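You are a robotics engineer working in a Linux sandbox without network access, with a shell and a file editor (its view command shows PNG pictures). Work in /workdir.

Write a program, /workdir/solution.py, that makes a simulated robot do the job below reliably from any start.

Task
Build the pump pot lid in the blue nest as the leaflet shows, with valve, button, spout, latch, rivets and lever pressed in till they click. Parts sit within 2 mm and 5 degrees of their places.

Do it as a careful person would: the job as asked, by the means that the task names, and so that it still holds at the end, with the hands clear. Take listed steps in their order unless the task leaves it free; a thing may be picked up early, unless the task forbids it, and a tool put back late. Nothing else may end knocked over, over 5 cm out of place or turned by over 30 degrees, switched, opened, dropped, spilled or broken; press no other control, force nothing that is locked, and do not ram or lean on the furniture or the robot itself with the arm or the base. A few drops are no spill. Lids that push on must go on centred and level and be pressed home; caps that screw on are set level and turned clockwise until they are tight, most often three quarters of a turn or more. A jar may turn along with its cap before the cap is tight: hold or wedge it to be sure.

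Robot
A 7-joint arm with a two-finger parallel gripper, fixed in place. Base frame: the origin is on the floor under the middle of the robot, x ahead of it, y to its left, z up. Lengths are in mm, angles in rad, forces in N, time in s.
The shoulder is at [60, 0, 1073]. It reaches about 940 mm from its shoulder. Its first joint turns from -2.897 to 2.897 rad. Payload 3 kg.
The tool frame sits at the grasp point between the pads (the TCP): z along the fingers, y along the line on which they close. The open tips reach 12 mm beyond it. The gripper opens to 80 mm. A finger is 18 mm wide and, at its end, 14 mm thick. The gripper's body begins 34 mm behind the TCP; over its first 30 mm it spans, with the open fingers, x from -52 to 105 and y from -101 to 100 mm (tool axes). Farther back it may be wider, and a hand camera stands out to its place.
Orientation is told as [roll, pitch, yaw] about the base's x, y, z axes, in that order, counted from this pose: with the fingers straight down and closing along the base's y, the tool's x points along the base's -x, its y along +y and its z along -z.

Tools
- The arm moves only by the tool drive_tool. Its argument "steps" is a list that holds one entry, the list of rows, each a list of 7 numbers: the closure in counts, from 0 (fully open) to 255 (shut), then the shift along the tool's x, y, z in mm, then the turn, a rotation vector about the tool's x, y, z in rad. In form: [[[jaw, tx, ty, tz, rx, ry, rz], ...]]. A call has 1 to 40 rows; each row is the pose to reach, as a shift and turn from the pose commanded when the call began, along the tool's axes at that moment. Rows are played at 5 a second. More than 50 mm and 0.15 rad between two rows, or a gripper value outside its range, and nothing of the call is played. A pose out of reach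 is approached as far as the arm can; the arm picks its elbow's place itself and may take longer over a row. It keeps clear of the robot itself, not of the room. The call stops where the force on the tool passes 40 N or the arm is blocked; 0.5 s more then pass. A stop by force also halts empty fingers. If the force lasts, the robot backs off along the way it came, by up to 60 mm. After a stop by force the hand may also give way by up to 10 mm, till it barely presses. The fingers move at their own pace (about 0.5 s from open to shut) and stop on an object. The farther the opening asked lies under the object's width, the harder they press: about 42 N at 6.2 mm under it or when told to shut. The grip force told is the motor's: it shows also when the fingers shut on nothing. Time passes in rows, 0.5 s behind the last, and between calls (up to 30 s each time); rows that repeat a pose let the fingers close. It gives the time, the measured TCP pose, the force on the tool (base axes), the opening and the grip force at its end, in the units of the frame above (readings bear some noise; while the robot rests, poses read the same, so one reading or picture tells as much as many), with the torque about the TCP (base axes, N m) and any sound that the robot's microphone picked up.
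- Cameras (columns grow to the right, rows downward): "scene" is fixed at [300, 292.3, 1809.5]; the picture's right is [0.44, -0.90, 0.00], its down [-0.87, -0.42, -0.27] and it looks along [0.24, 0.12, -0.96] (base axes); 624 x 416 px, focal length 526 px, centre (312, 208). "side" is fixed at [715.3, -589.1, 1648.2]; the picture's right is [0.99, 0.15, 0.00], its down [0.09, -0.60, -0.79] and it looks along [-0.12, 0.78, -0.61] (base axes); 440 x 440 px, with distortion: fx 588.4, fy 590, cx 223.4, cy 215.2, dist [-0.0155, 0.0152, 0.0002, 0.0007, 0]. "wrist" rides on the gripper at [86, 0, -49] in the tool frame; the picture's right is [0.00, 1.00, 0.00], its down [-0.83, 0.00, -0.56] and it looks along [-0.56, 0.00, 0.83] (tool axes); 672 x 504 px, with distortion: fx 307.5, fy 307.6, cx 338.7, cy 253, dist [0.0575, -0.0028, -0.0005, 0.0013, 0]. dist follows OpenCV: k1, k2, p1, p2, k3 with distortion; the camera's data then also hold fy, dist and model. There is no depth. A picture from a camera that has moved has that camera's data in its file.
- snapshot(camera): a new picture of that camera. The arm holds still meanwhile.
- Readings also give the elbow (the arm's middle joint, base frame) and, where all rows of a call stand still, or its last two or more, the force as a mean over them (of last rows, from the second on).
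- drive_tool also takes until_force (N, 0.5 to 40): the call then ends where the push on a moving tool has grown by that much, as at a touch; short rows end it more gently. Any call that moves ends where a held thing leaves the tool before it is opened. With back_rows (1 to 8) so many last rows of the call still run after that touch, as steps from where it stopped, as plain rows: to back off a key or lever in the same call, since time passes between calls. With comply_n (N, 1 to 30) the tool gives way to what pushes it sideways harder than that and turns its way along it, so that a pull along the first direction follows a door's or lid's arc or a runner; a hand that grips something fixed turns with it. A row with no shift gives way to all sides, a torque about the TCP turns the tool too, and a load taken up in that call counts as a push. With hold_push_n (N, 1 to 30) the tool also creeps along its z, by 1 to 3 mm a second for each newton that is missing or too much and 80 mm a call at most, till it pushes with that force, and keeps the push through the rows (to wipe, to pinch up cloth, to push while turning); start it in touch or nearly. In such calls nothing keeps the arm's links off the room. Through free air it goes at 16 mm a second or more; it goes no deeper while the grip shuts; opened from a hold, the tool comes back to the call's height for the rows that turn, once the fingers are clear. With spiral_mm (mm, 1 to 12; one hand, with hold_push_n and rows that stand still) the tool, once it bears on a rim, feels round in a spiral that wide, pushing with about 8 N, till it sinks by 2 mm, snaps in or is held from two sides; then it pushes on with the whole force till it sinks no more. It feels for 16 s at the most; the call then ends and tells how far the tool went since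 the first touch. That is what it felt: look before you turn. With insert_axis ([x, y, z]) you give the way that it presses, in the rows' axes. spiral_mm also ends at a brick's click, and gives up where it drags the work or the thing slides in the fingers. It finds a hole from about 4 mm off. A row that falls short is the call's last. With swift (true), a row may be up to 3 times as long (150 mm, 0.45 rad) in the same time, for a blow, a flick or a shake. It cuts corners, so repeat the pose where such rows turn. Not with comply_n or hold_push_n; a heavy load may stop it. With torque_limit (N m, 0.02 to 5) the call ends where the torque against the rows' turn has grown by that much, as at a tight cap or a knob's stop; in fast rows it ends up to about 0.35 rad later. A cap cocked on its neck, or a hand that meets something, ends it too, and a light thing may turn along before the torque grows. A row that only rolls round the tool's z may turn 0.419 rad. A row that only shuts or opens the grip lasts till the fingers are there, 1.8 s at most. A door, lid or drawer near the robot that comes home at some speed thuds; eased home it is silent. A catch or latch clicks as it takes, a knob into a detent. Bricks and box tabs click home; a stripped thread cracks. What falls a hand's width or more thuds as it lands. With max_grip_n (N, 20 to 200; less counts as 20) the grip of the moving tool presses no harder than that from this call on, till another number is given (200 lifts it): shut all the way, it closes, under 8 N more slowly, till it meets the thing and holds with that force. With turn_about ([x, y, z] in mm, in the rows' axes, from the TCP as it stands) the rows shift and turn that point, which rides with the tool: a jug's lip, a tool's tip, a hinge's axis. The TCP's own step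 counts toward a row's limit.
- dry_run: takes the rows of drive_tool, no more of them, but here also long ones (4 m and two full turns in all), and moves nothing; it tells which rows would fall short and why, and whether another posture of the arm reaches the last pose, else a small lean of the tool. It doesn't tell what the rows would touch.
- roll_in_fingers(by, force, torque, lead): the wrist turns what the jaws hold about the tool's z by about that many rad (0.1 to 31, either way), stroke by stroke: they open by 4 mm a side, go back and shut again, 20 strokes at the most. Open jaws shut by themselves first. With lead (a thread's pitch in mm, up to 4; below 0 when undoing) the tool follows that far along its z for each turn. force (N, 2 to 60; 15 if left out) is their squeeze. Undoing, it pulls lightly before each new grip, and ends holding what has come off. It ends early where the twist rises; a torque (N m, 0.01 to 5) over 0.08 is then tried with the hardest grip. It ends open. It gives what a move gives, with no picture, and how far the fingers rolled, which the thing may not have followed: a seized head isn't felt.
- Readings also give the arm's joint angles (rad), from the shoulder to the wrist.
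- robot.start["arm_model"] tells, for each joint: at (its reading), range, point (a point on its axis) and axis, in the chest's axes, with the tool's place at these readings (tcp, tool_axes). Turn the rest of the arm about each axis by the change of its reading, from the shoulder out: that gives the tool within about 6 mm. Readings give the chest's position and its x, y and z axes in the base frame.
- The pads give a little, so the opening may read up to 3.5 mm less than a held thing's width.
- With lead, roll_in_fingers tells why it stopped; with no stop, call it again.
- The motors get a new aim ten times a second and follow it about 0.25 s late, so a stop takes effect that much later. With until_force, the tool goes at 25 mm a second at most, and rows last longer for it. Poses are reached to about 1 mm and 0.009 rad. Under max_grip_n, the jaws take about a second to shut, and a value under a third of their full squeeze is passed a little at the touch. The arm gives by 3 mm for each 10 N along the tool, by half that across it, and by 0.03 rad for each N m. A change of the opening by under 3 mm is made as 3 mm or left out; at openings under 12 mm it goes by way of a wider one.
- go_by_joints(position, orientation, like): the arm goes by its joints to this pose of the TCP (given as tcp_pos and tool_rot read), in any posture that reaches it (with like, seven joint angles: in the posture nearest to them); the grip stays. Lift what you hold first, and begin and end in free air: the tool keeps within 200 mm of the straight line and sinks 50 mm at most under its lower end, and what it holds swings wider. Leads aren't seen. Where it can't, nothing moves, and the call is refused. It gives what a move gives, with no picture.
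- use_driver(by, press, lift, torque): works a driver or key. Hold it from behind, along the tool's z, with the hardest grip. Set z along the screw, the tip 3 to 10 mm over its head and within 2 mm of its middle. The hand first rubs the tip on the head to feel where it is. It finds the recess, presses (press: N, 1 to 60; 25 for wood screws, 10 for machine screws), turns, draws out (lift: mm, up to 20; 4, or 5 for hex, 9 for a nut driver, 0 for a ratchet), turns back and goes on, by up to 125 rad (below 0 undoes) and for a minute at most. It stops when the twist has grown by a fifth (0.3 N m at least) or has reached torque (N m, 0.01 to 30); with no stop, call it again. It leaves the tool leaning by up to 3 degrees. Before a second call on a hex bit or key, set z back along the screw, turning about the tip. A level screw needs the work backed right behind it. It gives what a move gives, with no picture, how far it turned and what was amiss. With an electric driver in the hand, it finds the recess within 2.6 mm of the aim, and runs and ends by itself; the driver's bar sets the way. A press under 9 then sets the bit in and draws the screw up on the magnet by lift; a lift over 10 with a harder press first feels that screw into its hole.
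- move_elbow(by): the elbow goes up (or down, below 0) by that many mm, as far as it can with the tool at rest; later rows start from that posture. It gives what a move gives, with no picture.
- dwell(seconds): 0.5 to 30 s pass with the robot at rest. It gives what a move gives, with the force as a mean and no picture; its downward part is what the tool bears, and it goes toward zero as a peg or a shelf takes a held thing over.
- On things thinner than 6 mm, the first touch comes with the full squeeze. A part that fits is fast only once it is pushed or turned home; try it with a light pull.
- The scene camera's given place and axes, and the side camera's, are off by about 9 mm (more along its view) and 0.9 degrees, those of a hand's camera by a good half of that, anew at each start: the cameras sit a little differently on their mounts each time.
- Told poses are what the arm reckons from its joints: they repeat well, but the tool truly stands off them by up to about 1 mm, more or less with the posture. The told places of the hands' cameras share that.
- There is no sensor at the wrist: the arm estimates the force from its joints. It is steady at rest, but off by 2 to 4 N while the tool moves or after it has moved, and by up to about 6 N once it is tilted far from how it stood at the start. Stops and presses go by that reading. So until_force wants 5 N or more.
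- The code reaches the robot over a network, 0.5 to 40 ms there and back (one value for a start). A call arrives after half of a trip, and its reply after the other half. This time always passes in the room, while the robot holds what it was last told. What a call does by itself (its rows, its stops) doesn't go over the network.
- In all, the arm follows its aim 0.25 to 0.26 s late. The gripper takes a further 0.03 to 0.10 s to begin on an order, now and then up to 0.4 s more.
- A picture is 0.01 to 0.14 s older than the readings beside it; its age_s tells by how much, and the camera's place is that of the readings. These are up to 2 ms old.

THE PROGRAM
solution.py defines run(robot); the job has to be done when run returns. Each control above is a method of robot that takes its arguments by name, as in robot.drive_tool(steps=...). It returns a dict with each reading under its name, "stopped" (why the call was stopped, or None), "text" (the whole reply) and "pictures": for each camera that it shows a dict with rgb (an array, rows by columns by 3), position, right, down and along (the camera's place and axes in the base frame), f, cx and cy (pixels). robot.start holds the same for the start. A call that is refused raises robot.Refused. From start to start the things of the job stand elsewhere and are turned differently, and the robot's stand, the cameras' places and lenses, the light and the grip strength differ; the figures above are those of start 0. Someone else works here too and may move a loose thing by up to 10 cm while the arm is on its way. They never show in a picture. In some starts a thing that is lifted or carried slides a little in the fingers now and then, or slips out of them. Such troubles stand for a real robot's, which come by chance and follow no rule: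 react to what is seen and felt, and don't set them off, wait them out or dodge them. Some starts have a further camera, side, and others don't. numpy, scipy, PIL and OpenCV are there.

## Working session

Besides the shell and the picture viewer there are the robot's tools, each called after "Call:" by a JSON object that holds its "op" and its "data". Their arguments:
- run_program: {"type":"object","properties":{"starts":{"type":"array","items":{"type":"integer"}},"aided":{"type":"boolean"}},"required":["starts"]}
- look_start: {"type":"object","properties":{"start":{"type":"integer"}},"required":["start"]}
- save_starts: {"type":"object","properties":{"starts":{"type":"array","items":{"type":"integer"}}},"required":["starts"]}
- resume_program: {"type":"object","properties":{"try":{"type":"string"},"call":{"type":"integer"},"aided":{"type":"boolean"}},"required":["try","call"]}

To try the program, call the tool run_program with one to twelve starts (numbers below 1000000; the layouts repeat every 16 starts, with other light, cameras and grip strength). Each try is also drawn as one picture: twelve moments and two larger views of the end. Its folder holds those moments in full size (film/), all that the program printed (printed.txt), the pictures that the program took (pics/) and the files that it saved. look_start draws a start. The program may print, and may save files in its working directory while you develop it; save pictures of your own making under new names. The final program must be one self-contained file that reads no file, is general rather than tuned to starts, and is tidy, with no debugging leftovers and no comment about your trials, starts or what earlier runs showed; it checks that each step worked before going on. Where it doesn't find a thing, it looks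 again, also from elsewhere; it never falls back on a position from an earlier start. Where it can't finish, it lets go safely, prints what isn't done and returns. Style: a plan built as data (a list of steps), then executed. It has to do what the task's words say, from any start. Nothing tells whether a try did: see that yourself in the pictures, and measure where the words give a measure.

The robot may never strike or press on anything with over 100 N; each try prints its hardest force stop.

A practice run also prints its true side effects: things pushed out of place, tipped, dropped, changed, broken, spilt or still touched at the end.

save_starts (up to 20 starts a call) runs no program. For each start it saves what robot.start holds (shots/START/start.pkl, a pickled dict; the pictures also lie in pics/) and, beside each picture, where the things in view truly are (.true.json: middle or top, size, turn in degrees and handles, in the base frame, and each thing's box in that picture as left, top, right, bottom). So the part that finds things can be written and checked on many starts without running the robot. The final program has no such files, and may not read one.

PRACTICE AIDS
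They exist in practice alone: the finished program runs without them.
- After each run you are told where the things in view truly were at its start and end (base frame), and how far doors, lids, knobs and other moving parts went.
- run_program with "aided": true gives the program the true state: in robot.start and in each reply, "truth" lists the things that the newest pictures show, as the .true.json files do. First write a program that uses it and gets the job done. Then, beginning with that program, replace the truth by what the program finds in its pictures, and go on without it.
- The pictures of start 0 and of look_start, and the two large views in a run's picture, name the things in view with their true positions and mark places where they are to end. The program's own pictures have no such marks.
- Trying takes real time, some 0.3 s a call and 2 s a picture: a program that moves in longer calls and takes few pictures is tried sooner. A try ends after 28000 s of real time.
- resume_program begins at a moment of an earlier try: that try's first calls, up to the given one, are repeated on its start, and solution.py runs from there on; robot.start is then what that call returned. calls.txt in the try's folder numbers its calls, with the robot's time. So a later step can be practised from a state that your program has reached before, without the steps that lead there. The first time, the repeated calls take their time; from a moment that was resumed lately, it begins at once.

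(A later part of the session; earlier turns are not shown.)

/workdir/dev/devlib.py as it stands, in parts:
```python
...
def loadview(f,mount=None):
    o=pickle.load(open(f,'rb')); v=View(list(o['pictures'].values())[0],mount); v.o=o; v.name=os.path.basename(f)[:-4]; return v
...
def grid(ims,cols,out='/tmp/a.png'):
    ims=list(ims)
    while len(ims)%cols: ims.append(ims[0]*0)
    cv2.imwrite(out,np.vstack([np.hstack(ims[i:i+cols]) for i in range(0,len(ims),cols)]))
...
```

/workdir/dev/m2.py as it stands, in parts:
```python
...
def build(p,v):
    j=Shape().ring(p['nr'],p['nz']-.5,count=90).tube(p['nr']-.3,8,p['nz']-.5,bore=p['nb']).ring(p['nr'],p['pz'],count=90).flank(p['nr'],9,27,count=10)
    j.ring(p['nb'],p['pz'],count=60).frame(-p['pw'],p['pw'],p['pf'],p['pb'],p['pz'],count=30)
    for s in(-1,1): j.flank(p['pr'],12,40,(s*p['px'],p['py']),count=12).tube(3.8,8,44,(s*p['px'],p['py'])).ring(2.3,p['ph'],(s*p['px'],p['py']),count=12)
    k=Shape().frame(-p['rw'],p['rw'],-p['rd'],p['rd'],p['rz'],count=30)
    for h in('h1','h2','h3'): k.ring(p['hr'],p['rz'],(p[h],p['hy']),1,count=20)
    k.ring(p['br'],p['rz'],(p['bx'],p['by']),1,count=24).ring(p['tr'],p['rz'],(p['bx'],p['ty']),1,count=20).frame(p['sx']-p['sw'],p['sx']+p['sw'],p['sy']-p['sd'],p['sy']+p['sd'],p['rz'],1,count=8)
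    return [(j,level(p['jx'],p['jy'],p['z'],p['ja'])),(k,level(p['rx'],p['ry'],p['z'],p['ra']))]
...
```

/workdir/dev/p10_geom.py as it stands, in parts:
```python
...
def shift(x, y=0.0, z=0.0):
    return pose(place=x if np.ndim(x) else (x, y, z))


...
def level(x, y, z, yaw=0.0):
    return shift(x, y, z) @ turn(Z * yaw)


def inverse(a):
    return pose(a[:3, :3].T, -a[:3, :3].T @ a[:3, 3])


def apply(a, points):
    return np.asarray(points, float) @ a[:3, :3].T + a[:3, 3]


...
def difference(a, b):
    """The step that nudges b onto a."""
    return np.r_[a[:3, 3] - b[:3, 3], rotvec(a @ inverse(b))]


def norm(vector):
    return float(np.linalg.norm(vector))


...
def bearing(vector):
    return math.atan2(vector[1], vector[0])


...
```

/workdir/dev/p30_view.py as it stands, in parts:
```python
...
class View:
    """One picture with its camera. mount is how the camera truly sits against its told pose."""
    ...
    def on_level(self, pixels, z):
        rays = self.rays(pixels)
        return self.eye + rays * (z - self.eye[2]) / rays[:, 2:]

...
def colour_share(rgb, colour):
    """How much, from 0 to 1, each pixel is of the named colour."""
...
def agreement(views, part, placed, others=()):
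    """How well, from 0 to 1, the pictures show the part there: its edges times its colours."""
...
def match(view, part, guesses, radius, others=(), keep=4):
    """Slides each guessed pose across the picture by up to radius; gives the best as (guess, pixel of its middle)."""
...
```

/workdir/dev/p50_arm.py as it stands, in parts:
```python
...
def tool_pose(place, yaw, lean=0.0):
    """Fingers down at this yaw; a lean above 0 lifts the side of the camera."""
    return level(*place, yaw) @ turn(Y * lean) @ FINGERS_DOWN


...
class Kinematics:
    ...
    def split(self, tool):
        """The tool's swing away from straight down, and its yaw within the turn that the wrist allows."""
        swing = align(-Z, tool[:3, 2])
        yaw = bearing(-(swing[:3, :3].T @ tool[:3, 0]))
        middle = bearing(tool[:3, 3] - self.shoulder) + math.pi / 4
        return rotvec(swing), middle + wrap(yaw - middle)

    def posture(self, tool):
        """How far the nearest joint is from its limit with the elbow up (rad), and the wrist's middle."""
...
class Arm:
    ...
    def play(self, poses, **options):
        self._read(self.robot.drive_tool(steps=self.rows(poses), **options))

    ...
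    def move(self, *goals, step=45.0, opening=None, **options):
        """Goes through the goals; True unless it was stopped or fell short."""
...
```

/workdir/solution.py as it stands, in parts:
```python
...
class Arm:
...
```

```bash
cd /workdir; cat dev/p50_arm.py dev/devlib.py dev/t3.py dev/m7.py
```

```text
# ---------------------------------------------------------------------------
# The arm
# ---------------------------------------------------------------------------

FINGERS_DOWN = np.diag([-1.0, 1.0, -1.0, 1.0])
FULL_OPENING = 80.0
TIP = 12.0


class Trouble(Exception):
    """A step did not go as it should."""


def tool_pose(place, yaw, lean=0.0):
    """Fingers down at this yaw; a lean above 0 lifts the side of the camera."""
    return level(*place, yaw) @ turn(Y * lean) @ FINGERS_DOWN


def finger_shape(opening, blur=1.0):
    shape = Shape(blur)
    for side in (-1, 1):
        for half, inner, outer, z0, z1 in ((9, 0, 14, -6, TIP), (9.5, 7, 21, -14, -6), (10.5, 12, 27, -24, -14),
                                           (10.5, 2, 27, -38, -24)):
            shape.box(-half, half, *sorted((side * (opening / 2 + inner), side * (opening / 2 + outer))), z0, z1)
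    return shape


def finger_edges(opening):
    """The lines of the fingertips that the hand's camera sees against any background."""
    shape = Shape()
    for side in (-1, 1):
        for a, b in (((9.1, -5), (9.1, 8)), ((14, -5), (14, 8)), ((9.6, 9.6), (13.5, 9.6)), ((1.5, 9.3), (8, 9.3)),
                     ((16, -6.7), (25.5, -20.7))):
            shape.line((9, side * (opening / 2 + a[0]), a[1]), (9, side * (opening / 2 + b[0]), b[1]), count=10)
    return shape


def make_hand_body():
    shape = Shape().box(-22, 22, -101, 101, -50, -35).box(-32, 32, -102, 102, -100, -50)
    shape.box(-52, -22, -24, 24, -85, -44).box(74, 97, -22, 22, -76, -44).box(32, 105, -22, 22, -90, -62)
    return shape.tube(46, -165, -100).box(30, 85, -75, 75, -160, -108).tube(62, -280, -165)


HAND_BODY = make_hand_body().skin(8.0)


class Kinematics:
    """The arm's joints, to foresee whether a pose is in easy reach and where the wrist then is."""

    def __init__(self, start):
        model = start["arm_model"]
        chest = pose(np.array(start["chest axes"], float).T, start["chest position"])
        self.home = np.array(model["at"])
        self.low, self.high = np.array(model["range"]).T
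        self.points = apply(chest, model["point"])
        self.axes = unit(np.array(model["axis"]) @ chest[:3, :3].T)
        self.tool = chest @ pose(Rotation.from_matrix(np.array(model["tool_axes"]).T).as_matrix(), model["tcp"])
        self.shoulder = self.points[0]

    def forward(self, joints):
        chain, points, axes = np.eye(4), [], []
        for point, axis, angle in zip(self.points, self.axes, joints - self.home):
            points.append(chain[:3, :3] @ point + chain[:3, 3])
            axes.append(chain[:3, :3] @ axis)
            rotation = cv2.Rodrigues(axis * angle)[0]
            chain = chain @ pose(rotation, point - rotation @ point)
        return chain @ self.tool, np.array(points), np.array(axes)

    def split(self, tool):
        """The tool's swing away from straight down, and its yaw within the turn that the wrist allows."""
        swing = align(-Z, tool[:3, 2])
        yaw = bearing(-(swing[:3, :3].T @ tool[:3, 0]))
        middle = bearing(tool[:3, 3] - self.shoulder) + math.pi / 4
        return rotvec(swing), middle + wrap(yaw - middle)

    def posture(self, tool):
        """How far the nearest joint is from its limit with the elbow up (rad), and the wrist's middle."""
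        heading = bearing(tool[:3, 3] - self.shoulder)
        joints = np.array([heading, 0.4, 0.0, 2.0, 0.0, 0.8, heading - self.split(tool)[1]])
        for _ in range(25):
            reached, points, axes = self.forward(joints)
            error = np.r_[(tool[:3, 3] - reached[:3, 3]) / 300, cv2.Rodrigues(tool[:3, :3] @ reached[:3, :3].T)[0][:, 0]]
            if norm(error) < 0.003:
                elbow_bend = joints[3] - 0.55
                return min(np.minimum(joints - self.low, self.high - joints).min(), elbow_bend), points[5]
            free = [0, 1, 3, 4, 5, 6]
            slopes = np.c_[np.cross(axes, reached[:3, 3] - points) / 300, axes].T[:, free]
            step = np.linalg.solve(slopes.T @ slopes + 0.002 * np.eye(6), slopes.T @ error)
            joints[free] += step * min(1.0, 0.5 / norm(step))
        return -1.0, tool[:3, 3]


class Arm:
    """Moves the tool. Every call starts from the measured pose, so small errors don't add up."""

    def __init__(self, robot):
        self.robot = robot
        self.model = Kinematics(robot.start)
        self.jaw = self.counts(robot.start["gripper_width"])
        self.heard = ""
        self._read(robot.start)

    @staticmethod
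    def counts(opening):
        return float(np.clip(round(255 * (1 - opening / FULL_OPENING)), 0, 255))

    def _read(self, reply):
        self.reply = reply
        self.at = pose(Rotation.from_euler("xyz", reply["tool_rot"]).as_matrix(), reply["tcp_pos"]) @ FINGERS_DOWN
        self.force = np.array(reply["wrist_force"], float)
        self.opening = float(reply["gripper_width"])
        self.stopped = bool(reply["stopped"])
        self.fell_short = "out of reach" in reply["text"]
        self.heard += " ".join(line for line in reply["text"].lower().splitlines() if "sound" in line or "heard" in line)

    def rows(self, poses):
        local = [inverse(self.at) @ goal for goal in poses]
        return [[[self.jaw, *map(float, step[:3, 3]), *map(float, rotvec(step))] for step in local]]

    def play(self, poses, **options):
        self._read(self.robot.drive_tool(steps=self.rows(poses), **options))

    def between(self, a, b, step=45.0, angle=0.13):
        """Poses on the straight way from a to b, the wrist turning the way that its range allows."""
        (swing_a, yaw_a), (swing_b, yaw_b) = self.model.split(a), self.model.split(b)
        turned = math.hypot(yaw_b - yaw_a, norm(swing_b - swing_a)) * 1.1
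        count = int(max(1, math.ceil(norm(b[:3, 3] - a[:3, 3]) / step), math.ceil(turned / angle)))
        return [shift(a[:3, 3] + share * (b[:3, 3] - a[:3, 3])) @ turn(swing_a + share * (swing_b - swing_a))
                @ tool_pose((0, 0, 0), yaw_a + share * (yaw_b - yaw_a)) for share in np.arange(1, count + 1) / count]

    def route(self, goals, step=45.0):
        poses = [self.at]
        for goal in goals:
            poses += self.between(poses[-1], goal, step)
        return poses[1:]

    def move(self, *goals, step=45.0, opening=None, **options):
        """Goes through the goals; True unless it was stopped or fell short."""
        if opening is not None:
            self.jaw = self.counts(opening)
        poses = self.route(goals, step)
        while poses:
            count, turned, last = 0, 0.0, self.at
            while count < min(len(poses), 40) and turned < 2.8:
                turned += norm(rotvec(inverse(last) @ poses[count]))
                last, count = poses[count], count + 1
            self.play(poses[:count], **options)
            if self.stopped or self.fell_short:
                return False
            poses = poses[count:] and self.between(self.at, poses[count], step) + poses[count + 1:]
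        return True

    def set_jaws(self, opening, **options):
        self.jaw = self.counts(opening)
        self.play([self.at], **options)
import glob,pickle,os
for _f in sorted(glob.glob('/workdir/dev/p[0-9][0-9]_*.py')):
    exec(compile(open(_f).read(),_f,'exec'))
def loadview(f,mount=None):
    o=pickle.load(open(f,'rb')); v=View(list(o['pictures'].values())[0],mount); v.o=o; v.name=os.path.basename(f)[:-4]; return v
def overlay(v,items,centre=None,half=80,scale=4,gamma=.7,flip=True):
    if centre is None: centre=v.project(items[0][1][:3,3])
    cx,cy=int(centre[0]),int(centre[1])
    im=(255*(v.rgb/255)**gamma).astype(np.uint8)[:,:,::-1]
    M=np.array([[scale,0,(half-cx)*scale],[0,scale,(half-cy)*scale]],float)
    im=cv2.warpAffine(im,M,(int(2*half*scale),int(2*half*scale)),flags=cv2.INTER_CUBIC)
    for it in items:
        rows,_=v.visible(it[0],it[1],it[2] if len(it)>2 else ())
        for p in v.project(apply(it[1],rows[:,:3])):
            q=(M[:,:2]@p+M[:,2])*16
            cv2.circle(im,(int(q[0]),int(q[1])),16,(255,0,255),-1,cv2.LINE_AA,4)
    im=np.ascontiguousarray(im[::-1,::-1]) if flip else im
    cv2.putText(im,getattr(v,'name',''),(3,13),0,.45,(0,255,255),1)
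    return im
def grid(ims,cols,out='/tmp/a.png'):
    ims=list(ims)
    while len(ims)%cols: ims.append(ims[0]*0)
    cv2.imwrite(out,np.vstack([np.hstack(ims[i:i+cols]) for i in range(0,len(ims),cols)]))
def rect(v,frame,half,pitch,gamma=.7,tick=10):
    im,ok,g=v.plan_view(frame,half,pitch)
    im=np.ascontiguousarray((255*(im/255)**gamma).astype(np.uint8)[::-1,:,::-1])
    for x in range(-int(half[0]//tick)*tick,int(half[0])+1,tick):
        for y in range(-int(half[1]//tick)*tick,int(half[1])+1,tick):
            cv2.drawMarker(im,(int(round((x+half[0])/pitch)),int(round((half[1]-y)/pitch))),(0,255,255) if x and y else (0,0,255),cv2.MARKER_CROSS,5)
    return im
def measure(views,build,p0,free,reaches=(8,5,3,2,2),mountfree=True,jitter=.25,verbose=True):
    """build(p, view) -> list of (shape, pose). p includes m0..m5"""
    p=dict(p0); nv=len(views); J=np.zeros((nv,6))
    names=list(free)+(['m%d'%i for i in range(6)] if mountfree else [])
    def cam(p,v,j): return nudge(v.told,j*np.r_[1,1,1,.002,.002,.002])@shift(p['m0'],p['m1'],p['m2'])@turn([p['m3'],p['m4'],p['m5']])
    for reach in reaches:
        obs=[]
        for k,v in enumerate(views):
            v.pose=cam(p,v,J[k]); items=build(p,v); ob=[]
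            for i,(s,T) in enumerate(items):
                rows,idx=v.visible(s,T,[it for j,it in enumerate(items) if j!=i and not getattr(it[0],'ghost',0)])
                if len(rows)==0: ob.append(None); continue
                px,n=v.trace(rows,T); off,w=v.find_edges(px,n,rows[:,6],reach)
                ob.append((idx,px+off[:,None]*n,n,w))
            obs.append(ob)
        def one(q,k,j):
            v=views[k]; c=cam(q,v,j); r=[]
            for (s,T),ob in zip(build(q,v),obs[k]):
                if ob is None: continue
                rows=s.contour(apply(inverse(T),c[:3,3]))[ob[0]]
                r.append(((v.project(apply(T,rows[:,:3]),c)-ob[1])*ob[2]).sum(1)*np.sqrt(ob[3]))
            return np.concatenate(r) if r else np.zeros(0)
        for it in range(3):
            nn=len(names); H=np.zeros((nn+6*nv,)*2); g=np.zeros(nn+6*nv); rs=[]
            for k in range(nv):
                r=one(p,k,J[k]); rs.append(r); A=np.zeros((len(r),nn+6*nv))
                for i,nm in enumerate(names):
                    q=dict(p); q[nm]+=1e-4; A[:,i]=(one(q,k,J[k])-r)/1e-4
                if jitter:
                  for i in range(6):
                    j=J[k].copy(); j[i]+=1e-4; A[:,nn+6*k+i]=(one(p,k,j)-r)/1e-4
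                w=1/(1+(r/(.2*reach))**2)/1.5**2
                H+=A.T@(A*w[:,None]); g+=A.T@(w*r)
            jj=1/max(jitter,1e-3)**2
            H[nn:,nn:]+=np.eye(6*nv)*jj; g[nn:]+=J.ravel()*jj
            H[:nn,:nn]+=np.eye(nn)*.02
            d=-np.linalg.solve(H,g)
            for i,nm in enumerate(names): p[nm]+=d[i]
            J+=d[nn:].reshape(nv,6)
    for k,v in enumerate(views): v.pose=cam(p,v,J[k])
    sd=np.sqrt(np.diag(np.linalg.inv(H)))
    if verbose:
        print('med|r|',np.round([np.median(abs(r[r!=0])) for r in rs if (r!=0).any()],2),'jitter rms',np.round(J.std(0),2))
        print(', '.join(f'{n}={p[n]:.{4 if sd[i]<.02 and abs(p[n])<4 else 2}f}±{sd[i]:.1g}' for i,n in enumerate(names)))
    return p
from devlib import *
from m7 import bench
import time
for s in range(16):
    d=pickle.load(open(f'../shots/{s}/start.pkl','rb')); v=View(d['pictures']['scene']); t=time.time()
    share=cv2.GaussianBlur(colour_share(v.rgb,'blue'),(0,0),1)
    n,lab,st,cen=cv2.connectedComponentsWithStats((share>.5).astype(np.uint8))
    res=[]
    for k in range(1,n):
        c=v.on_level(cen[k],750+NEST_TOP)[0]; area=st[k,4]*(norm(c-v.eye)/v.focal[0])**2
        if not 2000<area<9000: continue
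        for g,px in match(v,JIG,[level(c[0],c[1],750,a) for a in np.arange(72)*math.tau/72],20,keep=2):
            m=apply(g,JIG.middle); g=shift(v.on_level(px,m[2])[0]-m)@g
            T=fit([v],JIG,g,[20,20,10,.005,.005,.2],reaches=(3,2,2)); res.append((agreement([v],JIG,T),T))
    res.sort(key=lambda r:-r[0])
    print(s,np.round([r[0] for r in res[:4]],2),np.round(difference(res[0][1],bench(s))[[0,1,2,5]],2),round(time.time()-t,2))
K=Kinematics(d); t=time.time()
for p,y,l in (([344,493,889],np.pi/4,0),([607,447,843],np.pi/4,.55),([280,528,766],np.radians(135),np.radians(55)),([450,250,800],np.pi/4,-.7)): print(K.posture(tool_pose(p,y,l)))
print(time.time()-t, len(HAND_BODY))
from devlib import *
import json
def truth(s):
    seen={}
    for c in ['scene','side','wrist']:
        for t in json.load(open(f'/workdir/shots/{s}/pics/000_{c}.true.json'))['things']:
            seen[(t['name'],tuple(t['centre']))]=t
    return list(seen.values())
def bench(s):
    v=[t for t in truth(s) if 'valve' in t['name']][0]
    return level(*v['centre'][:2],750,np.radians(v['yaw']))@shift(77-241.7,-18.2+100.5)
if __name__=='__main__':
    ims=[]
    for s in range(16):
        d=pickle.load(open(f'../shots/{s}/start.pkl','rb')); v=View(d['pictures']['scene']); B=bench(s)
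        im=rect(v,B@shift(-60,30),(640,360),2.7,.8,100); cv2.putText(im,str(s),(3,18),0,.6,(0,255,255),2); ims.append(im)
        P=np.array([apply(inverse(B),t['centre']) for t in truth(s) if 'leaflet' not in t['name'] and 'box' not in t['name']])
        print(s,'nest',np.round(B[:2,3]),'robot',np.round(apply(inverse(B),[60,0,0])[:2]),'range',np.round(P.min(0)[:2]),np.round(P.max(0)[:2]))
    grid(ims,4)
```

View /workdir/start0/pics/000_scene.png

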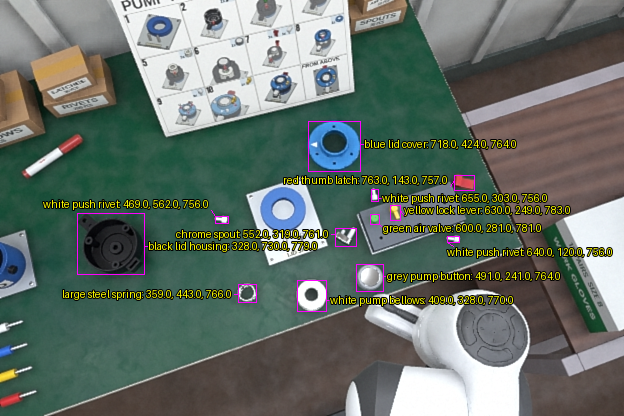

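```bash
cd /workdir; cat solution.py; cat shots/0/pics/000_scene.true.json | head -c 5000; echo; ls runs/004_start7 runs/004_start7/pics | head -80; cd dev; python m7.py
```

```text
import numpy as np, cv2, pickle, time
from scipy.spatial.transform import Rotation as Rot
R0=np.diag([-1.,1.,-1.])
def rot_of(rpy): return Rot.from_euler('xyz',rpy).as_matrix()@R0
def rpy_of(R): return Rot.from_matrix(R@R0).as_euler('xyz')
def Rz(a): return Rot.from_rotvec([0,0,a]).as_matrix()
def Ry(a): return Rot.from_rotvec([0,a,0]).as_matrix()
def Rx(a): return Rot.from_rotvec([a,0,0]).as_matrix()
def down(yaw,lean=0.): return Rz(yaw)@Ry(lean)@R0
CAMP=np.array([86.,0,-49]); CAMA=np.array([-.56,0,.83])
class Arm:
    def __init__(s,robot):
        s.r=robot; s.jaw=0; s.take(robot.start); s.p=s.mp.copy(); s.R=s.mR.copy(); s.n=0
    def take(s,o):
        s.o=o; s.mp=np.array(o['tcp_pos']); s.mR=rot_of(o['tool_rot'])
    def go(s,p,R=None,jaw=None,step=45,astep=.14,hold=1,**kw):
        p=np.array(p,float); R=s.R if R is None else R
        if jaw is not None: s.jaw=jaw
        while True:
            d=s.R.T@(p-s.p); rv=Rot.from_matrix(s.R.T@R).as_rotvec()
            n=int(max(1,np.ceil(np.linalg.norm(d)/step),np.ceil(np.linalg.norm(rv)/astep)))
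            m=min(n,38)
            rows=[[s.jaw,*(d*(i+1)/n),*(rv*(i+1)/n)] for i in range(m)]
            rows+= [rows[-1]]*hold
            rows=[[float(x) for x in r] for r in rows]
            o=s.r.drive_tool(steps=[rows],**kw); s.take(o)
            if o['stopped'] or np.linalg.norm(s.mp-(s.p+s.R@d*m/n))>15:
                print([l for l in o['text'].split(chr(10)) if 'reach' in l or 'sound' in l])
                s.p=s.mp.copy(); s.R=s.mR.copy(); print('stopped',o['stopped']); return o
            s.p=s.p+s.R@d*m/n; s.R=s.R@Rot.from_rotvec(rv*m/n).as_matrix()
            if m==n: return o
    def snap(s,cam='wrist',tag=''):
        o=s.r.snapshot(camera=cam); o['arm']={k:v for k,v in s.o.items() if k not in('pictures','truth')}
        pickle.dump(o,open(f'snap{s.n:03d}{tag}.pkl','wb')); s.n+=1
        return o
    def look(s,target,dist,yaw,lean,tag=''):
        R=down(yaw,lean); p=np.array(target)-R@(CAMA*dist+CAMP)
        o=s.go(p,R); print(tag,np.round(p),np.round(s.mp-p,1),o['joint angles'])
        return s.snap(tag=tag)
def run(robot):
    a=Arm(robot)
    P=np.array([280,528,0.])
    def touch(R,z0,z1,tag):
        a.go([P[0],P[1],z0],R,hold=2)
        f0=np.array(a.o['wrist_force'])
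        o=a.go([P[0],P[1],z1],step=3,until_force=6,hold=0)
        print('TOUCH',tag,o['tcp_pos'],o['tool_rot'],np.round(np.array(o['wrist_force'])-f0,1),o['wrist_torque'],o['joint angles'],bool(o['stopped']))
        a.go([P[0],P[1],z0])
    a.go([280,528,900],down(np.radians(135)),jaw=200)
    for th in (0,20,35,45,55,62,70):
        touch(down(np.radians(135),np.radians(th)),815,750,('up',th))
    a.go([280,528,900],down(np.radians(135)))
    P[:2]=[280-80,528+80]
    for th in (20,30,40,50):
        touch(down(np.radians(135),np.radians(-th)),840,750,('dn',th))
    a.go([280,528,880],down(np.radians(60)),hold=3)
    for d in ([.3,0,0],[.3,0,0],[.3,0,0],[.3,0,0],[-.3,0,0],[-.3,0,0],[-.3,0,0],[-.3,0,0],[0,1,0],[0,-1,0],[0,0,.5],[0,0,-.5],[5,0,0],[-5,0,0],[0,0,-20],[0,0,20]):
        o=a.go(a.p+d,hold=0); print('small',d,np.round(a.mp-a.p,2),np.round(Rot.from_matrix(a.mR@a.R.T).as_rotvec(),4),o['wrist_force'])
    for j in (0,60,120,180,220,240,255):
        o=a.go(a.p,jaw=j,hold=2); print('jaw',j,o['gripper_width'],o['gripper_force'])
        if j in (0,180,255): a.snap(tag='jaw')
    a.go([350,400,1100],down(np.radians(45)),jaw=100)
    c=robot.start['pictures']['scene']
    tgt=np.array([450,330,1440.])
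    for rpy in ([np.pi/2,0,0.6],[np.pi/2,0,0.6]):
        pass
    Z=np.array([.7,-.7,0]); Z/=np.linalg.norm(Z); Y=np.array([0,0,1.])
    for k,Y in enumerate([np.array([0,0,1.]),np.array([.707,.707,0]),np.array([0,0,-1.])]):
        R=np.array([np.cross(Y,Z),Y,Z]).T
        try:
            o=robot.go_by_joints(position=[float(x) for x in tgt+Z*40],orientation=[float(x) for x in rpy_of(R)]); a.take(o); print(o['text'])
            a.snap('scene','hand')
        except robot.Refused as e: print('refused',e)
    print(robot.dry_run(steps=[[[0,0,0,900,0,0,0]]]))
{"time_s": 0.0, "things": [{"name": "black lid housing", "centre": [328.0, 730.0, 779.0], "size": [104.0, 155.0, 58.0], "yaw": 166.0, "tilt": 0, "foot_top_z": [750.0, 808.0], "handles": [[342.0, 787.0, 780.0]], "box": [77, 213, 144, 274]}, {"name": "large steel spring", "centre": [359.0, 443.0, 766.0], "size": [34.0, 34.0, 32.0], "yaw": 1.0, "tilt": 0, "foot_top_z": [750.0, 782.0], "box": [238, 284, 256, 302]}, {"name": "white pump bellows", "centre": [409.0, 328.0, 770.0], "size": [56.0, 56.0, 40.0], "yaw": -140.0, "tilt": 0, "foot_top_z": [750.0, 790.0], "box": [297, 280, 326, 311]}, {"name": "blue lid cover", "centre": [718.0, 424.0, 764.0], "size": [110.0, 110.0, 29.0], "yaw": -154.0, "tilt": 0, "foot_top_z": [750.0, 779.0], "handles": [[718.0, 424.0, 771.0]], "box": [308, 121, 360, 171]}, {"name": "green air valve", "centre": [600.0, 281.0, 781.0], "size": [18.0, 18.0, 23.0], "yaw": -45.0, "tilt": 0, "foot_top_z": [770.0, 793.0], "box": [370, 214, 379, 224]}, {"name": "grey pump button", "centre": [491.0, 241.0, 764.0], "size": [50.0, 50.0, 29.0], "yaw": -140.0, "tilt": 0, "foot_top_z": [750.0, 779.0], "box": [356, 264, 383, 291]}, {"name": "chrome spout", "centre": [552.0, 319.0, 761.0], "size": [22.0, 33.0,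 37.0], "yaw": -25.0, "tilt": 90, "foot_top_z": [750.0, 772.0], "box": [335, 228, 356, 246]}, {"name": "red thumb latch", "centre": [763.0, 143.0, 757.0], "size": [24.0, 14.0, 40.0], "yaw": -166.0, "tilt": 90, "foot_top_z": [750.0, 763.0], "box": [454, 175, 474, 190]}, {"name": "white push rivet", "centre": [469.0, 562.0, 756.0], "size": [13.0, 13.0, 24.0], "yaw": 108.0, "tilt": 90, "foot_top_z": [750.0, 763.0], "box": [215, 216, 228, 223]}, {"name": "white push rivet", "centre": [640.0, 120.0, 756.0], "size": [13.0, 13.0, 24.0], "yaw": 111.0, "tilt": 90, "foot_top_z": [750.0, 763.0], "box": [447, 236, 459, 242]}, {"name": "white push rivet", "centre": [655.0, 303.0, 756.0], "size": [13.0, 13.0, 24.0], "yaw": 32.0, "tilt": 90, "foot_top_z": [750.0, 763.0], "box": [371, 189, 378, 201]}, {"name": "yellow lock lever", "centre": [630.0, 249.0, 783.0], "size": [15.0, 30.0, 23.0], "yaw": -45.0, "tilt": 0, "foot_top_z": [771.0, 794.0], "box": [390, 205, 400, 220]}]}
runs/004_start7:
calls.txt
film
film.png
pics
printed.txt
snap000near.pkl
snap001near.pkl
snap002near.pkl
snap003near.pkl
snap004near.pkl
snap005near.pkl
snap006near.pkl
snap007nest.pkl
snap008nest.pkl
snap009rack.pkl
snap010rack.pkl
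snap011cover.pkl
snap012cover.pkl
snap013spout.pkl
snap014spout.pkl
snap015spout.pkl
snap016latch.pkl
snap017latch.pkl
snap018latch.pkl
snap019rivet.pkl
snap020housing.pkl
snap021housing.pkl
snap022housing.pkl
snap023bellows.pkl
snap024button.pkl
solution.py

runs/004_start7/pics:
000_scene.json
000_scene.png
000_side.json
000_side.png
000_wrist.json
000_wrist.png
003_wrist.json
003_wrist.png
006_wrist.json
006_wrist.png
008_wrist.json
008_wrist.png
010_wrist.json
010_wrist.png
012_wrist.json
012_wrist.png
015_wrist.json
015_wrist.png
017_wrist.json
017_wrist.png
020_wrist.json
020_wrist.png
023_wrist.json
023_wrist.png
025_wrist.json
025_wrist.png
028_wrist.json
028_wrist.png
030_wrist.json
030_wrist.png
032_wrist.json
032_wrist.png
035_wrist.json
035_wrist.png
037_wrist.json
037_wrist.png
040_wrist.json
040_wrist.png
044_wrist.json
044_wrist.png
046_wrist.json
046_wrist.png
048_wrist.json
048_wrist.png
052_wrist.json
052_wrist.png
0 nest [542. 456.] robot [ -18. -663.] range [-345. -188.] [378. 102.]
1 nest [436. 633.] robot [ 182. -713.] range [-240. -198.] [367.  83.]
2 nest [542. 527.] robot [  32. -713.] range [-302. -180.] [365.  69.]
3 nest [471. 456.] robot [  32. -613.] range [-361. -173.] [334. 135.]
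4 nest [471. 457.] robot [  32. -613.] range [-271. -169.] [331. 146.]
5 nest [506. 492.] robot [  32. -663.] range [-372. -188.] [364. 168.]
6 nest [435. 492.] robot [  83. -613.] range [-333. -158.] [366. 105.]
7 nest [365. 492.] robot [ 132. -563.] range [-226. -177.] [379. 138.]
8 nest [400. 527.] robot [ 132. -613.] range [-289. -176.] [380.  71.]
9 nest [400. 527.] robot [ 132. -613.] range [-330. -205.] [315. 117.]
10 nest [506. 562.] robot [  82. -712.] range [-358. -200.] [278. 165.]
11 nest [436. 562.] robot [ 131. -663.] range [-349. -196.] [294.  76.]
12 nest [541. 527.] robot [  32. -712.] range [-335. -177.] [327.  94.]
13 nest [705.  90.] robot [  90. -645.] range [-140. -195.] [393. 133.]
14 nest [471. 598.] robot [ 132. -713.] range [-327. -164.] [321. 146.]
15 nest [436. 492.] robot [  82. -613.] range [-413. -170.] [298.  73.]
```

```bash
cd /workdir/dev; cat mont.py; cat > /tmp/x.py <<'E'
import sys; sys.path.insert(0,'/workdir/dev')
from devlib import *
fs=sorted(glob.glob('/workdir/runs/004_start7/snap*.pkl'))
ims=[]
for k in (0,7,9,13,16,19,20,23,24):
    v=loadview(fs[k]); im=np.ascontiguousarray((255*(v.rgb/255)**.8).astype(np.uint8)[::-1,::-1,::-1]); cv2.putText(im,v.name,(3,13),0,.45,(0,255,255),1); ims.append(im)
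grid(ims,3)
E
python /tmp/x.py; cat ../runs/005_start0/printed.txt | head -60
```

```text
import pickle,cv2,sys,numpy as np
def load(f):
    o=pickle.load(open(f,'rb')); return list(o['pictures'].values())[0] if 'pictures' in o else o
def mont(fs,out,crop=None,scale=1.5,cols=2,gamma=1.):
    ims=[]
    for f in fs:
        im=load(f)['rgb'][::-1,::-1,::-1]
        if crop: im=im[crop[1]:crop[3],crop[0]:crop[2]]
        im=(255*(im/255.)**gamma).astype(np.uint8)
        im=cv2.resize(im,None,fx=scale,fy=scale,interpolation=cv2.INTER_CUBIC)
        cv2.putText(im,f.split('/')[-1][:-4],(3,15),0,.5,(0,255,255),1); ims.append(im)
    while len(ims)%cols: ims.append(ims[0]*0)
    cv2.imwrite(out,np.vstack([np.hstack(ims[i:i+cols]) for i in range(0,len(ims),cols)]))
[]
stopped stopped in row 20: the force on the tool changed by as much as was asked; the commanded pose now lies on the row's line, as far along as the tool got
TOUCH ('up', 0) [280.7, 527.9, 761.7] [0.0, -0.002, 2.356] [-2.1  0.9  3. ] [-0.09, 0.0, 0.08] [0.955, 0.628, 0.199, 2.093, -0.272, 0.443, -0.995] True
[]
stopped stopped in row 19: the force on the tool changed by as much as was asked; the commanded pose now lies on the row's line, as far along as the tool got
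TOUCH ('up', 20) [279.9, 528.0, 764.0] [0.0, 0.349, 2.353] [-1.  -0.7  2. ] [-0.37, -0.16, -0.15] [1.169, 0.661, 0.068, 1.953, -0.532, 0.759, -0.695] True
[]
stopped stopped in row 19: the force on the tool changed by as much as was asked; the commanded pose now lies on the row's line, as far along as the tool got
TOUCH ('up', 35) [279.5, 528.6, 764.7] [-0.002, 0.615, 2.356] [0.1 0.6 1.6] [-0.41, -0.03, -0.26] [1.283, 0.74, 0.031, 1.817, -0.648, 1.03, -0.579] True
[]
stopped stopped in row 19: the force on the tool changed by as much as was asked; the commanded pose now lies on the row's line, as far along as the tool got
TOUCH ('up', 45) [280.5, 527.2, 764.6] [0.002, 0.784, 2.356] [-0.5 -1.4  3.3] [-0.18, 0.03, -0.2] [1.342, 0.812, 0.016, 1.717, -0.7, 1.208, -0.541] True
[]
stopped stopped in row 18: the force on the tool changed by as much as was asked; the commanded pose now lies on the row's line, as far along as the tool got
TOUCH ('up', 55) [279.9, 528.5, 766.2] [0.0, 0.959, 2.362] [ 0.3 -0.6  0. ] [-0.21, -0.14, -0.33] [1.405, 0.897, -0.003, 1.604, -0.747, 1.389, -0.522] True
[]
stopped stopped in row 16: the force on the tool changed by as much as was asked; the commanded pose now lies on the row's line, as far along as the tool got
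TOUCH ('up', 62) [279.6, 527.4, 774.2] [-0.004, 1.082, 2.349] [ 1.1  0.  -0.3] [-0.45, -0.22, -0.38] [1.443, 0.949, -0.017, 1.527, -0.771, 1.524, -0.52] True
[]
stopped stopped in row 13: the force on the tool changed by as much as was asked; the commanded pose now lies on the row's line, as far along as the tool got
TOUCH ('up', 70) [279.9, 528.7, 782.8] [0.009, 1.218, 2.37] [ 0.7 -0.7 -0.5] [-0.37, -0.22, -0.24] [1.487, 1.014, -0.038, 1.442, -0.806, 1.658, -0.541] True
[]
stopped stopped in row 28: the force on the tool changed by as much as was asked; the commanded pose now lies on the row's line, as far along as the tool got
TOUCH ('dn', 20) [201.3, 607.5, 763.9] [-0.004, -0.342, 2.353] [-0.5  0.2  0.8] [0.19, 0.12, 0.07] [0.885, 0.752, 0.422, 2.009, 0.103, 0.288, -1.267] True
[]
stopped stopped in row 27: the force on the tool changed by as much as was asked; the commanded pose now lies on the row's line, as far along as the tool got
TOUCH ('dn', 30) [199.4, 608.2, 764.4] [0.002, -0.529, 2.358] [ 0.8 -1.8  0.4] [0.15, 0.19, 0.14] [0.66, 0.843, 0.635, 2.035, 0.216, 0.216, -1.489] True
[]
stopped stopped in row 26: the force on the tool changed by as much as was asked; the commanded pose now lies on the row's line, as far along as the tool got
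TOUCH ('dn', 40) [199.7, 608.1, 772.4] [-0.002, -0.691, 2.354] [ 0.2 -0.8  0.3] [0.13, 0.4, 0.34] [0.461, 0.951, 0.813, 2.063, 0.258, 0.171, -1.642] True
[]
stopped stopped in row 19: the force on the tool changed by as much as was asked; the commanded pose now lies on the row's line, as far along as the tool got
TOUCH ('dn', 50) [200.6, 608.1, 790.4] [0.005, -0.866, 2.349] [-0.2  0.3 -2.5] [0.41, 0.33, 0.17] [0.272, 1.086, 0.972, 2.086, 0.257, 0.176, -1.761] True
small [0.3, 0, 0] [ 1.1 -0.8 -0.5] [0.0105 0.0043 0.0068] [0.3, 0.2, -0.9]
small [0.3, 0, 0] [ 0.8 -0.7 -0.4] [0.0105 0.0043 0.0068] [0.3, 0.3, -1.0]
small [0.3, 0, 0] [ 0.4 -0.6 -1.6] [0.0105 0.0043 0.0068] [-1.2, -0.1, -0.9]
small [0.3, 0, 0] [ 1.3 -0.2 -1.5] [0.0105 0.0043 0.0068] [-0.4, -0.5, -1.7]
small [-0.3, 0, 0] [ 1.5 -0.2 -1.6] [0.0105 0.0043 0.0068] [-0.3, -0.5, -1.8]
small [-0.3, 0, 0] [ 0.7 -0.7 -1.7] [0.0105 0.0043 0.0068] [0.5, 0.3, -1.5]
small [-0.3, 0, 0] [ 1.2 -0.7 -1.6] [0.0105 0.0043 0.0068] [0.6, 0.3, -1.5]
small [-0.3, 0, 0] [ 1.4 -0.7 -1.7] [0.0105 0.0043 0.0068] [0.5, 0.3, -1.6]
small [0, 1, 0] [ 1.  -0.1 -1.3] [0.0105 0.0043 0.0068] [-0.2, 1.1, 0.1]
small [0, -1, 0] [ 0.4 -0.7 -1.4] [0.0105 0.0043 0.0068] [0.5, -0.4, -0.6]
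small [0, 0, 0.5] [ 0.5 -0.6 -0.9] [0.0105 0.0043 0.0068] [-1.7, 0.6, -2.4]
small [0, 0, -0.5] [ 0.4 -0.6 -1.6] [0.0105 0.0043 0.0068] [-1.1, 0.7, -0.1]
small [5, 0, 0] [ 1.1 -0.4 -1.1] [0.0105 0.0043 0.0068] [-0.5, -0.7, -2.7]
small [-5, 0, 0] [ 1.  -0.2 -1.3] [0.0105 0.0043 0.0068] [-0.2, -0.5, -1.0]
small [0, 0, -20] [ 0.9  0.2 -0.8] [0.0123 0.0033 0.0068] [2.3, 1.5, -0.9]
small [0, 0, 20] [ 0.8 -0.7 -1.3] [0.0105 0.0043 0.0068] [1.4, -0.3, -0.8]
jaw 0 80.0 0.1
jaw 60 61.1 0.1
jaw 120 41.9 0.0
jaw 180 24.0 0.1
jaw 220 10.9 0.1
jaw 240 3.8 0.1
jaw 255 0.0 32.8
t: 116.5
tcp_pos: [478.2, 302.1, 1439.9]
tool_rot: [1.567, -0.002, -2.358]
wrist_force: [0.6, 4.0, -3.2]
```

View /tmp/a.png

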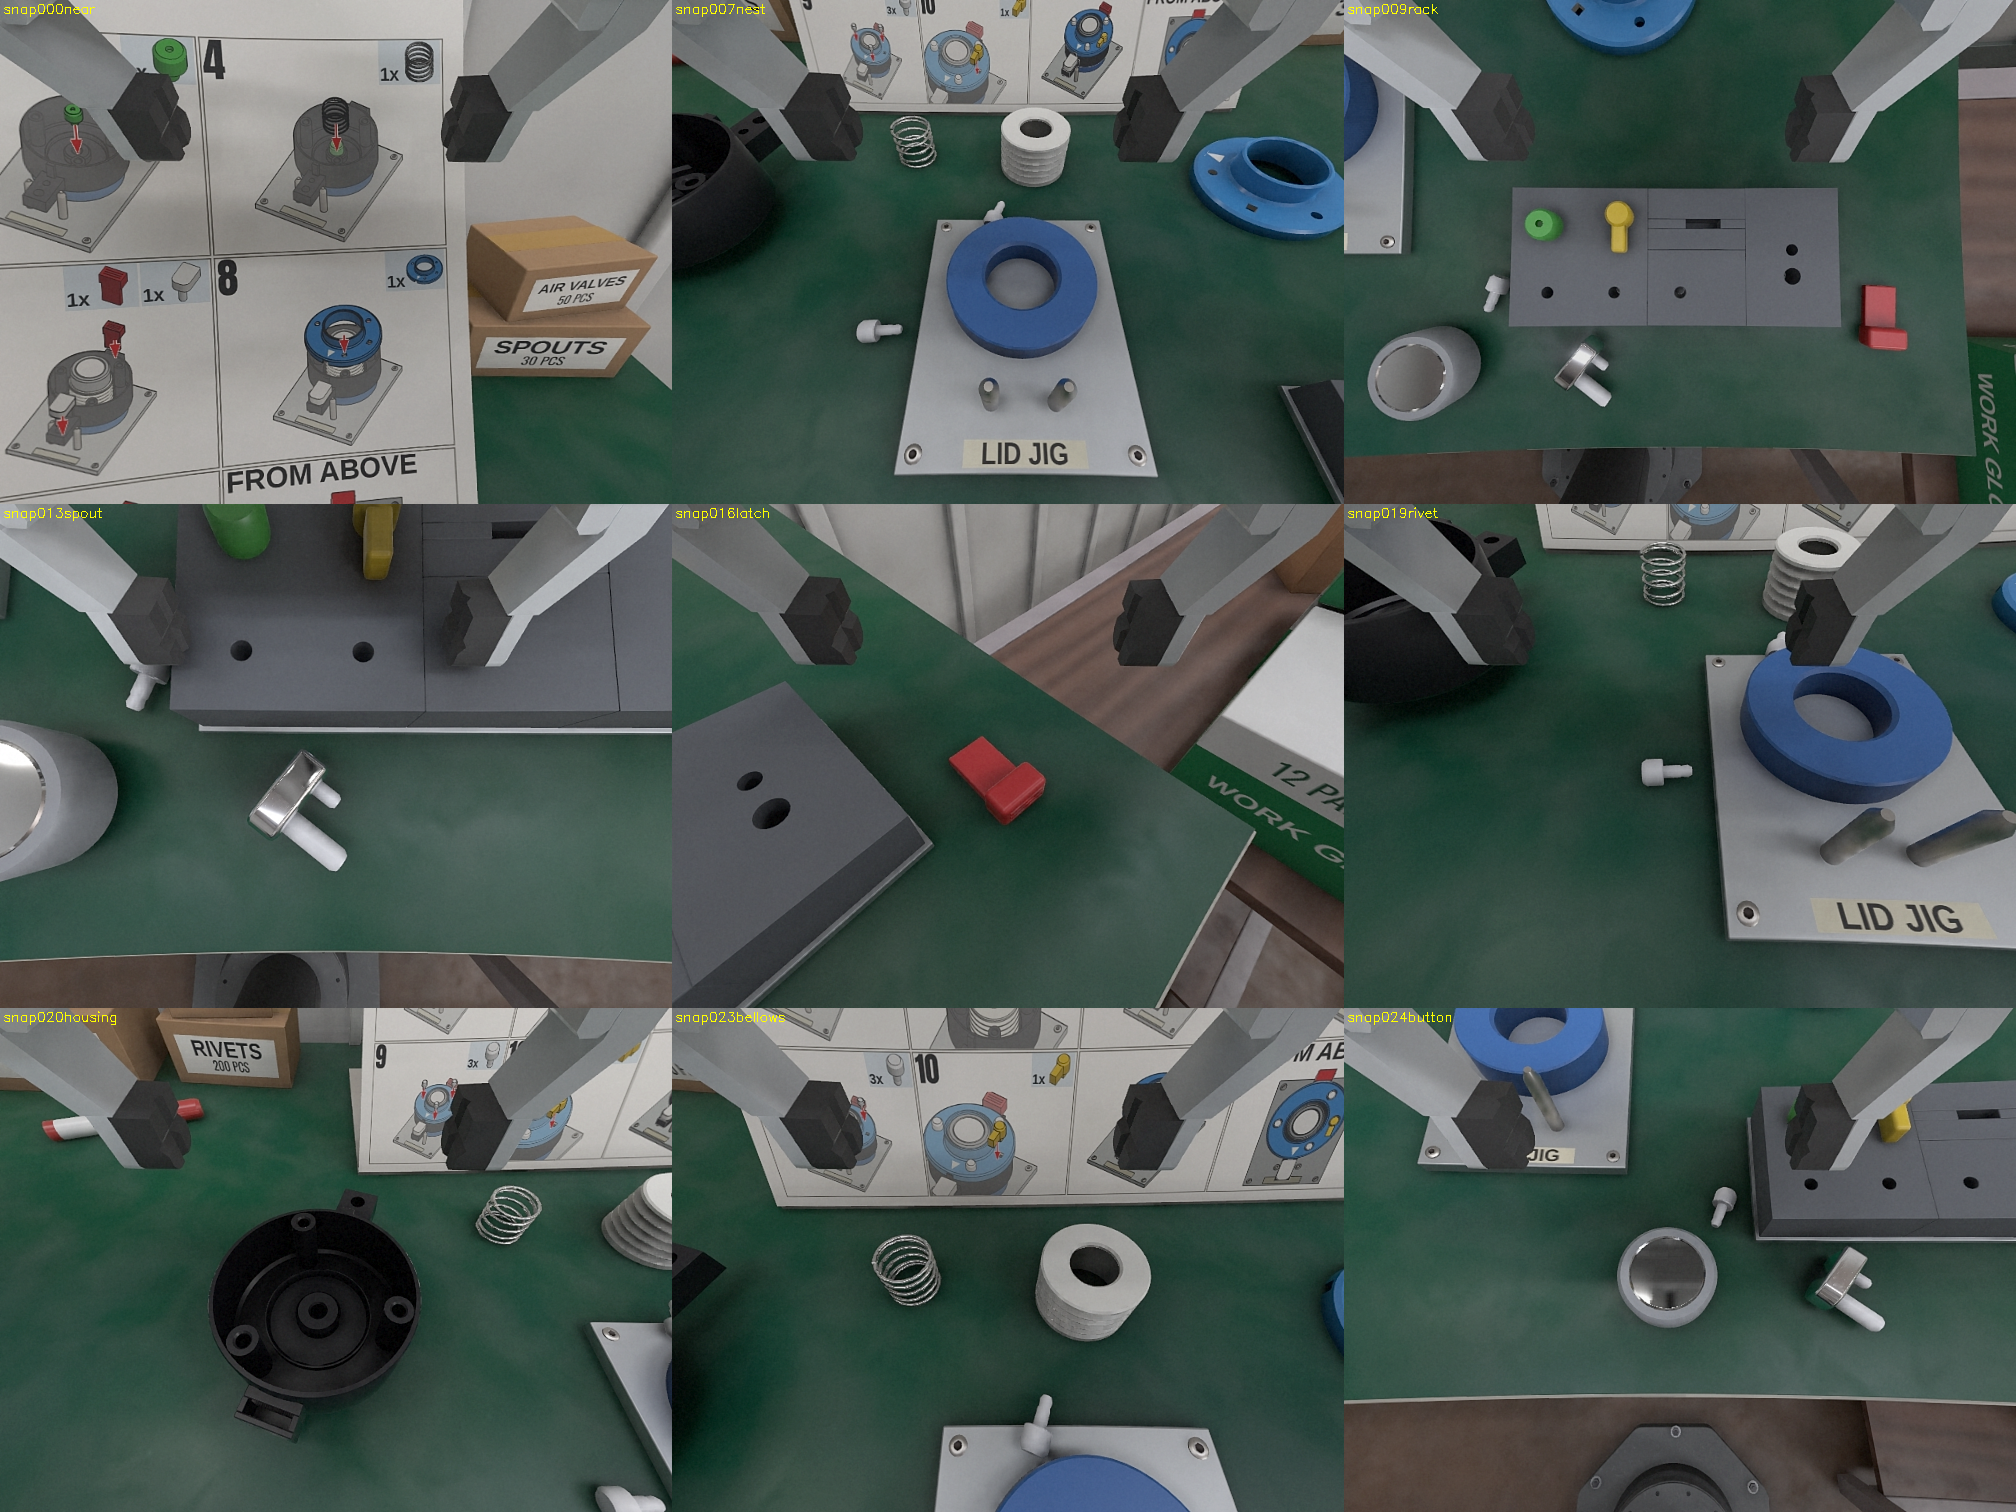

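```bash
cd /workdir/dev; sed -i '/least_squares/d' p10_geom.py
cat > build.sh <<'E'
#!/bin/bash
# usage: build.sh tail.py
cd /workdir/dev
cat p[0-9][0-9]_*.py "$@" > ../solution.py
python -c "compile(open('/workdir/solution.py').read(),'s','exec')" && wc -l ../solution.py
E
chmod +x build.sh
cat > tail_collect.py <<'E'


import pickle, time
def run(robot):
    arm = Arm(robot)
    cam = inverse(arm.at) @ View(robot.start["pictures"]["wrist"]).told
    v = View(robot.start["pictures"]["scene"])
    share=cv2.GaussianBlur(colour_share(v.rgb,'blue'),(0,0),1)
    n,lab,st,cen=cv2.connectedComponentsWithStats((share>.5).astype(np.uint8))
    res=[]
    for k in range(1,n):
        c=v.on_level(cen[k],750+NEST_TOP)[0]; area=st[k,4]*(norm(c-v.eye)/v.focal[0])**2
        if not 2000<area<9000: continue
        for g,px in match(v,JIG,[level(c[0],c[1],750,a) for a in np.arange(72)*math.tau/72],20,keep=2):
            m=apply(g,JIG.middle); g=shift(v.on_level(px,m[2])[0]-m)@g
            T=fit([v],JIG,g,[20,20,10,.005,.005,.2],reaches=(3,2,2)); res.append((agreement([v],JIG,T),T))
    J = max(res, key=lambda r: r[0])[1]
    J = level(J[0,3],J[1,3],750,bearing(J[:3,0]))
    count=[0]
    def snap(tag,camera='wrist'):
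        o=robot.snapshot(camera=camera); o['arm']={k:v for k,v in arm.reply.items() if k not in('pictures','truth')}; o['at']=arm.at; o['J']=J
        pickle.dump(o,open(f'snap{count[0]:03d}{tag}.pkl','wb')); count[0]+=1
        return o
    def look(target,dist,yaws,leans,tag):
        heading=bearing(target-arm.model.shoulder); best=None
        for dy in yaws:
            for lean in leans:
                T=tool_pose((0,0,0),heading+dy,lean); T=shift(target-apply(T@cam,Z*dist))@T
                m,_=arm.model.posture(T)
                low=apply(inverse(J)@T,HAND_BODY)
                if m>.2 and T[2,3]>750+85 and (low[:,2]-1.5*(low[:,1]-170)).min()>0 and low[:,2].min()>75:
                    best=T; break
            if best is not None: break
        if best is None: print('no view',tag); return
        ok=arm.move(best); arm.play([best])
        d=difference(arm.at,best)
        if not ok or norm(d[:3])>2: print(tag,ok,np.round(d,3))
        return snap(tag)
    snap('first')
    nest=apply(J,(0,-20,15))
    seen={}
    def note(o):
        if o:
            for t in o.get('truth',[]): seen[(t['name'],tuple(t['centre']))]=t
    note(robot.start)
    note(look(apply(J,(250,-40,0)),340,[0,-.5,-1,-1.4],[.55,.4,.25],'sur'))
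    note(look(nest,230,[-1.5,-1.2],[.55,.3],'cal'))
    note(look(nest,230,[0],[0.,-.2],'cal'))
    note(look(apply(J,(-280,-20,0)),340,[0,.5,1,1.4],[.55,.4,.25],'sur'))
    note(look(nest,230,[1.5,1.8],[0.,.3],'cal'))
    note(look(nest,230,[3.0,2.7],[.6,.4],'cal'))
    note(look(apply(J,(-150,0,0)),340,[3.0,2.7],[.6,.4],'sur'))
    snap('scene','scene')
    note(look(apply(J,(200,0,0)),340,[3.0,2.7],[.6,.4],'sur'))
    note(look(apply(J,(241,-100,30)),200,[3.0,2.7],[.3,.5],'rack'))
    things=[t for t in seen.values() if any(k in t['name'] for k in('rivet','spout','latch','housing','cover','spring','bellows','button')) and 'box' not in t['name']]
    pickle.dump(list(seen.values()),open('truth.pkl','wb'))
    things.sort(key=lambda t:-apply(inverse(J),t['centre'])[0])
    for t in things:
        c=np.array(t['centre'],float)
        look(c,185,[2.4,2.0,2.8,1.5],[.4,.2,.6,0],t['name'].split()[-1])
        if t['tilt']>10 and (abs(t['tilt']-90)>4 or t['foot_top_z'][0]>753):
            look(c,185,[0.6,0.2,1.],[.3,.1,0],t['name'].split()[-1])
    print('t',arm.reply['t'],'heard',arm.heard)
E
./build.sh tail_collect.py
```

```text
842 ../solution.py
```

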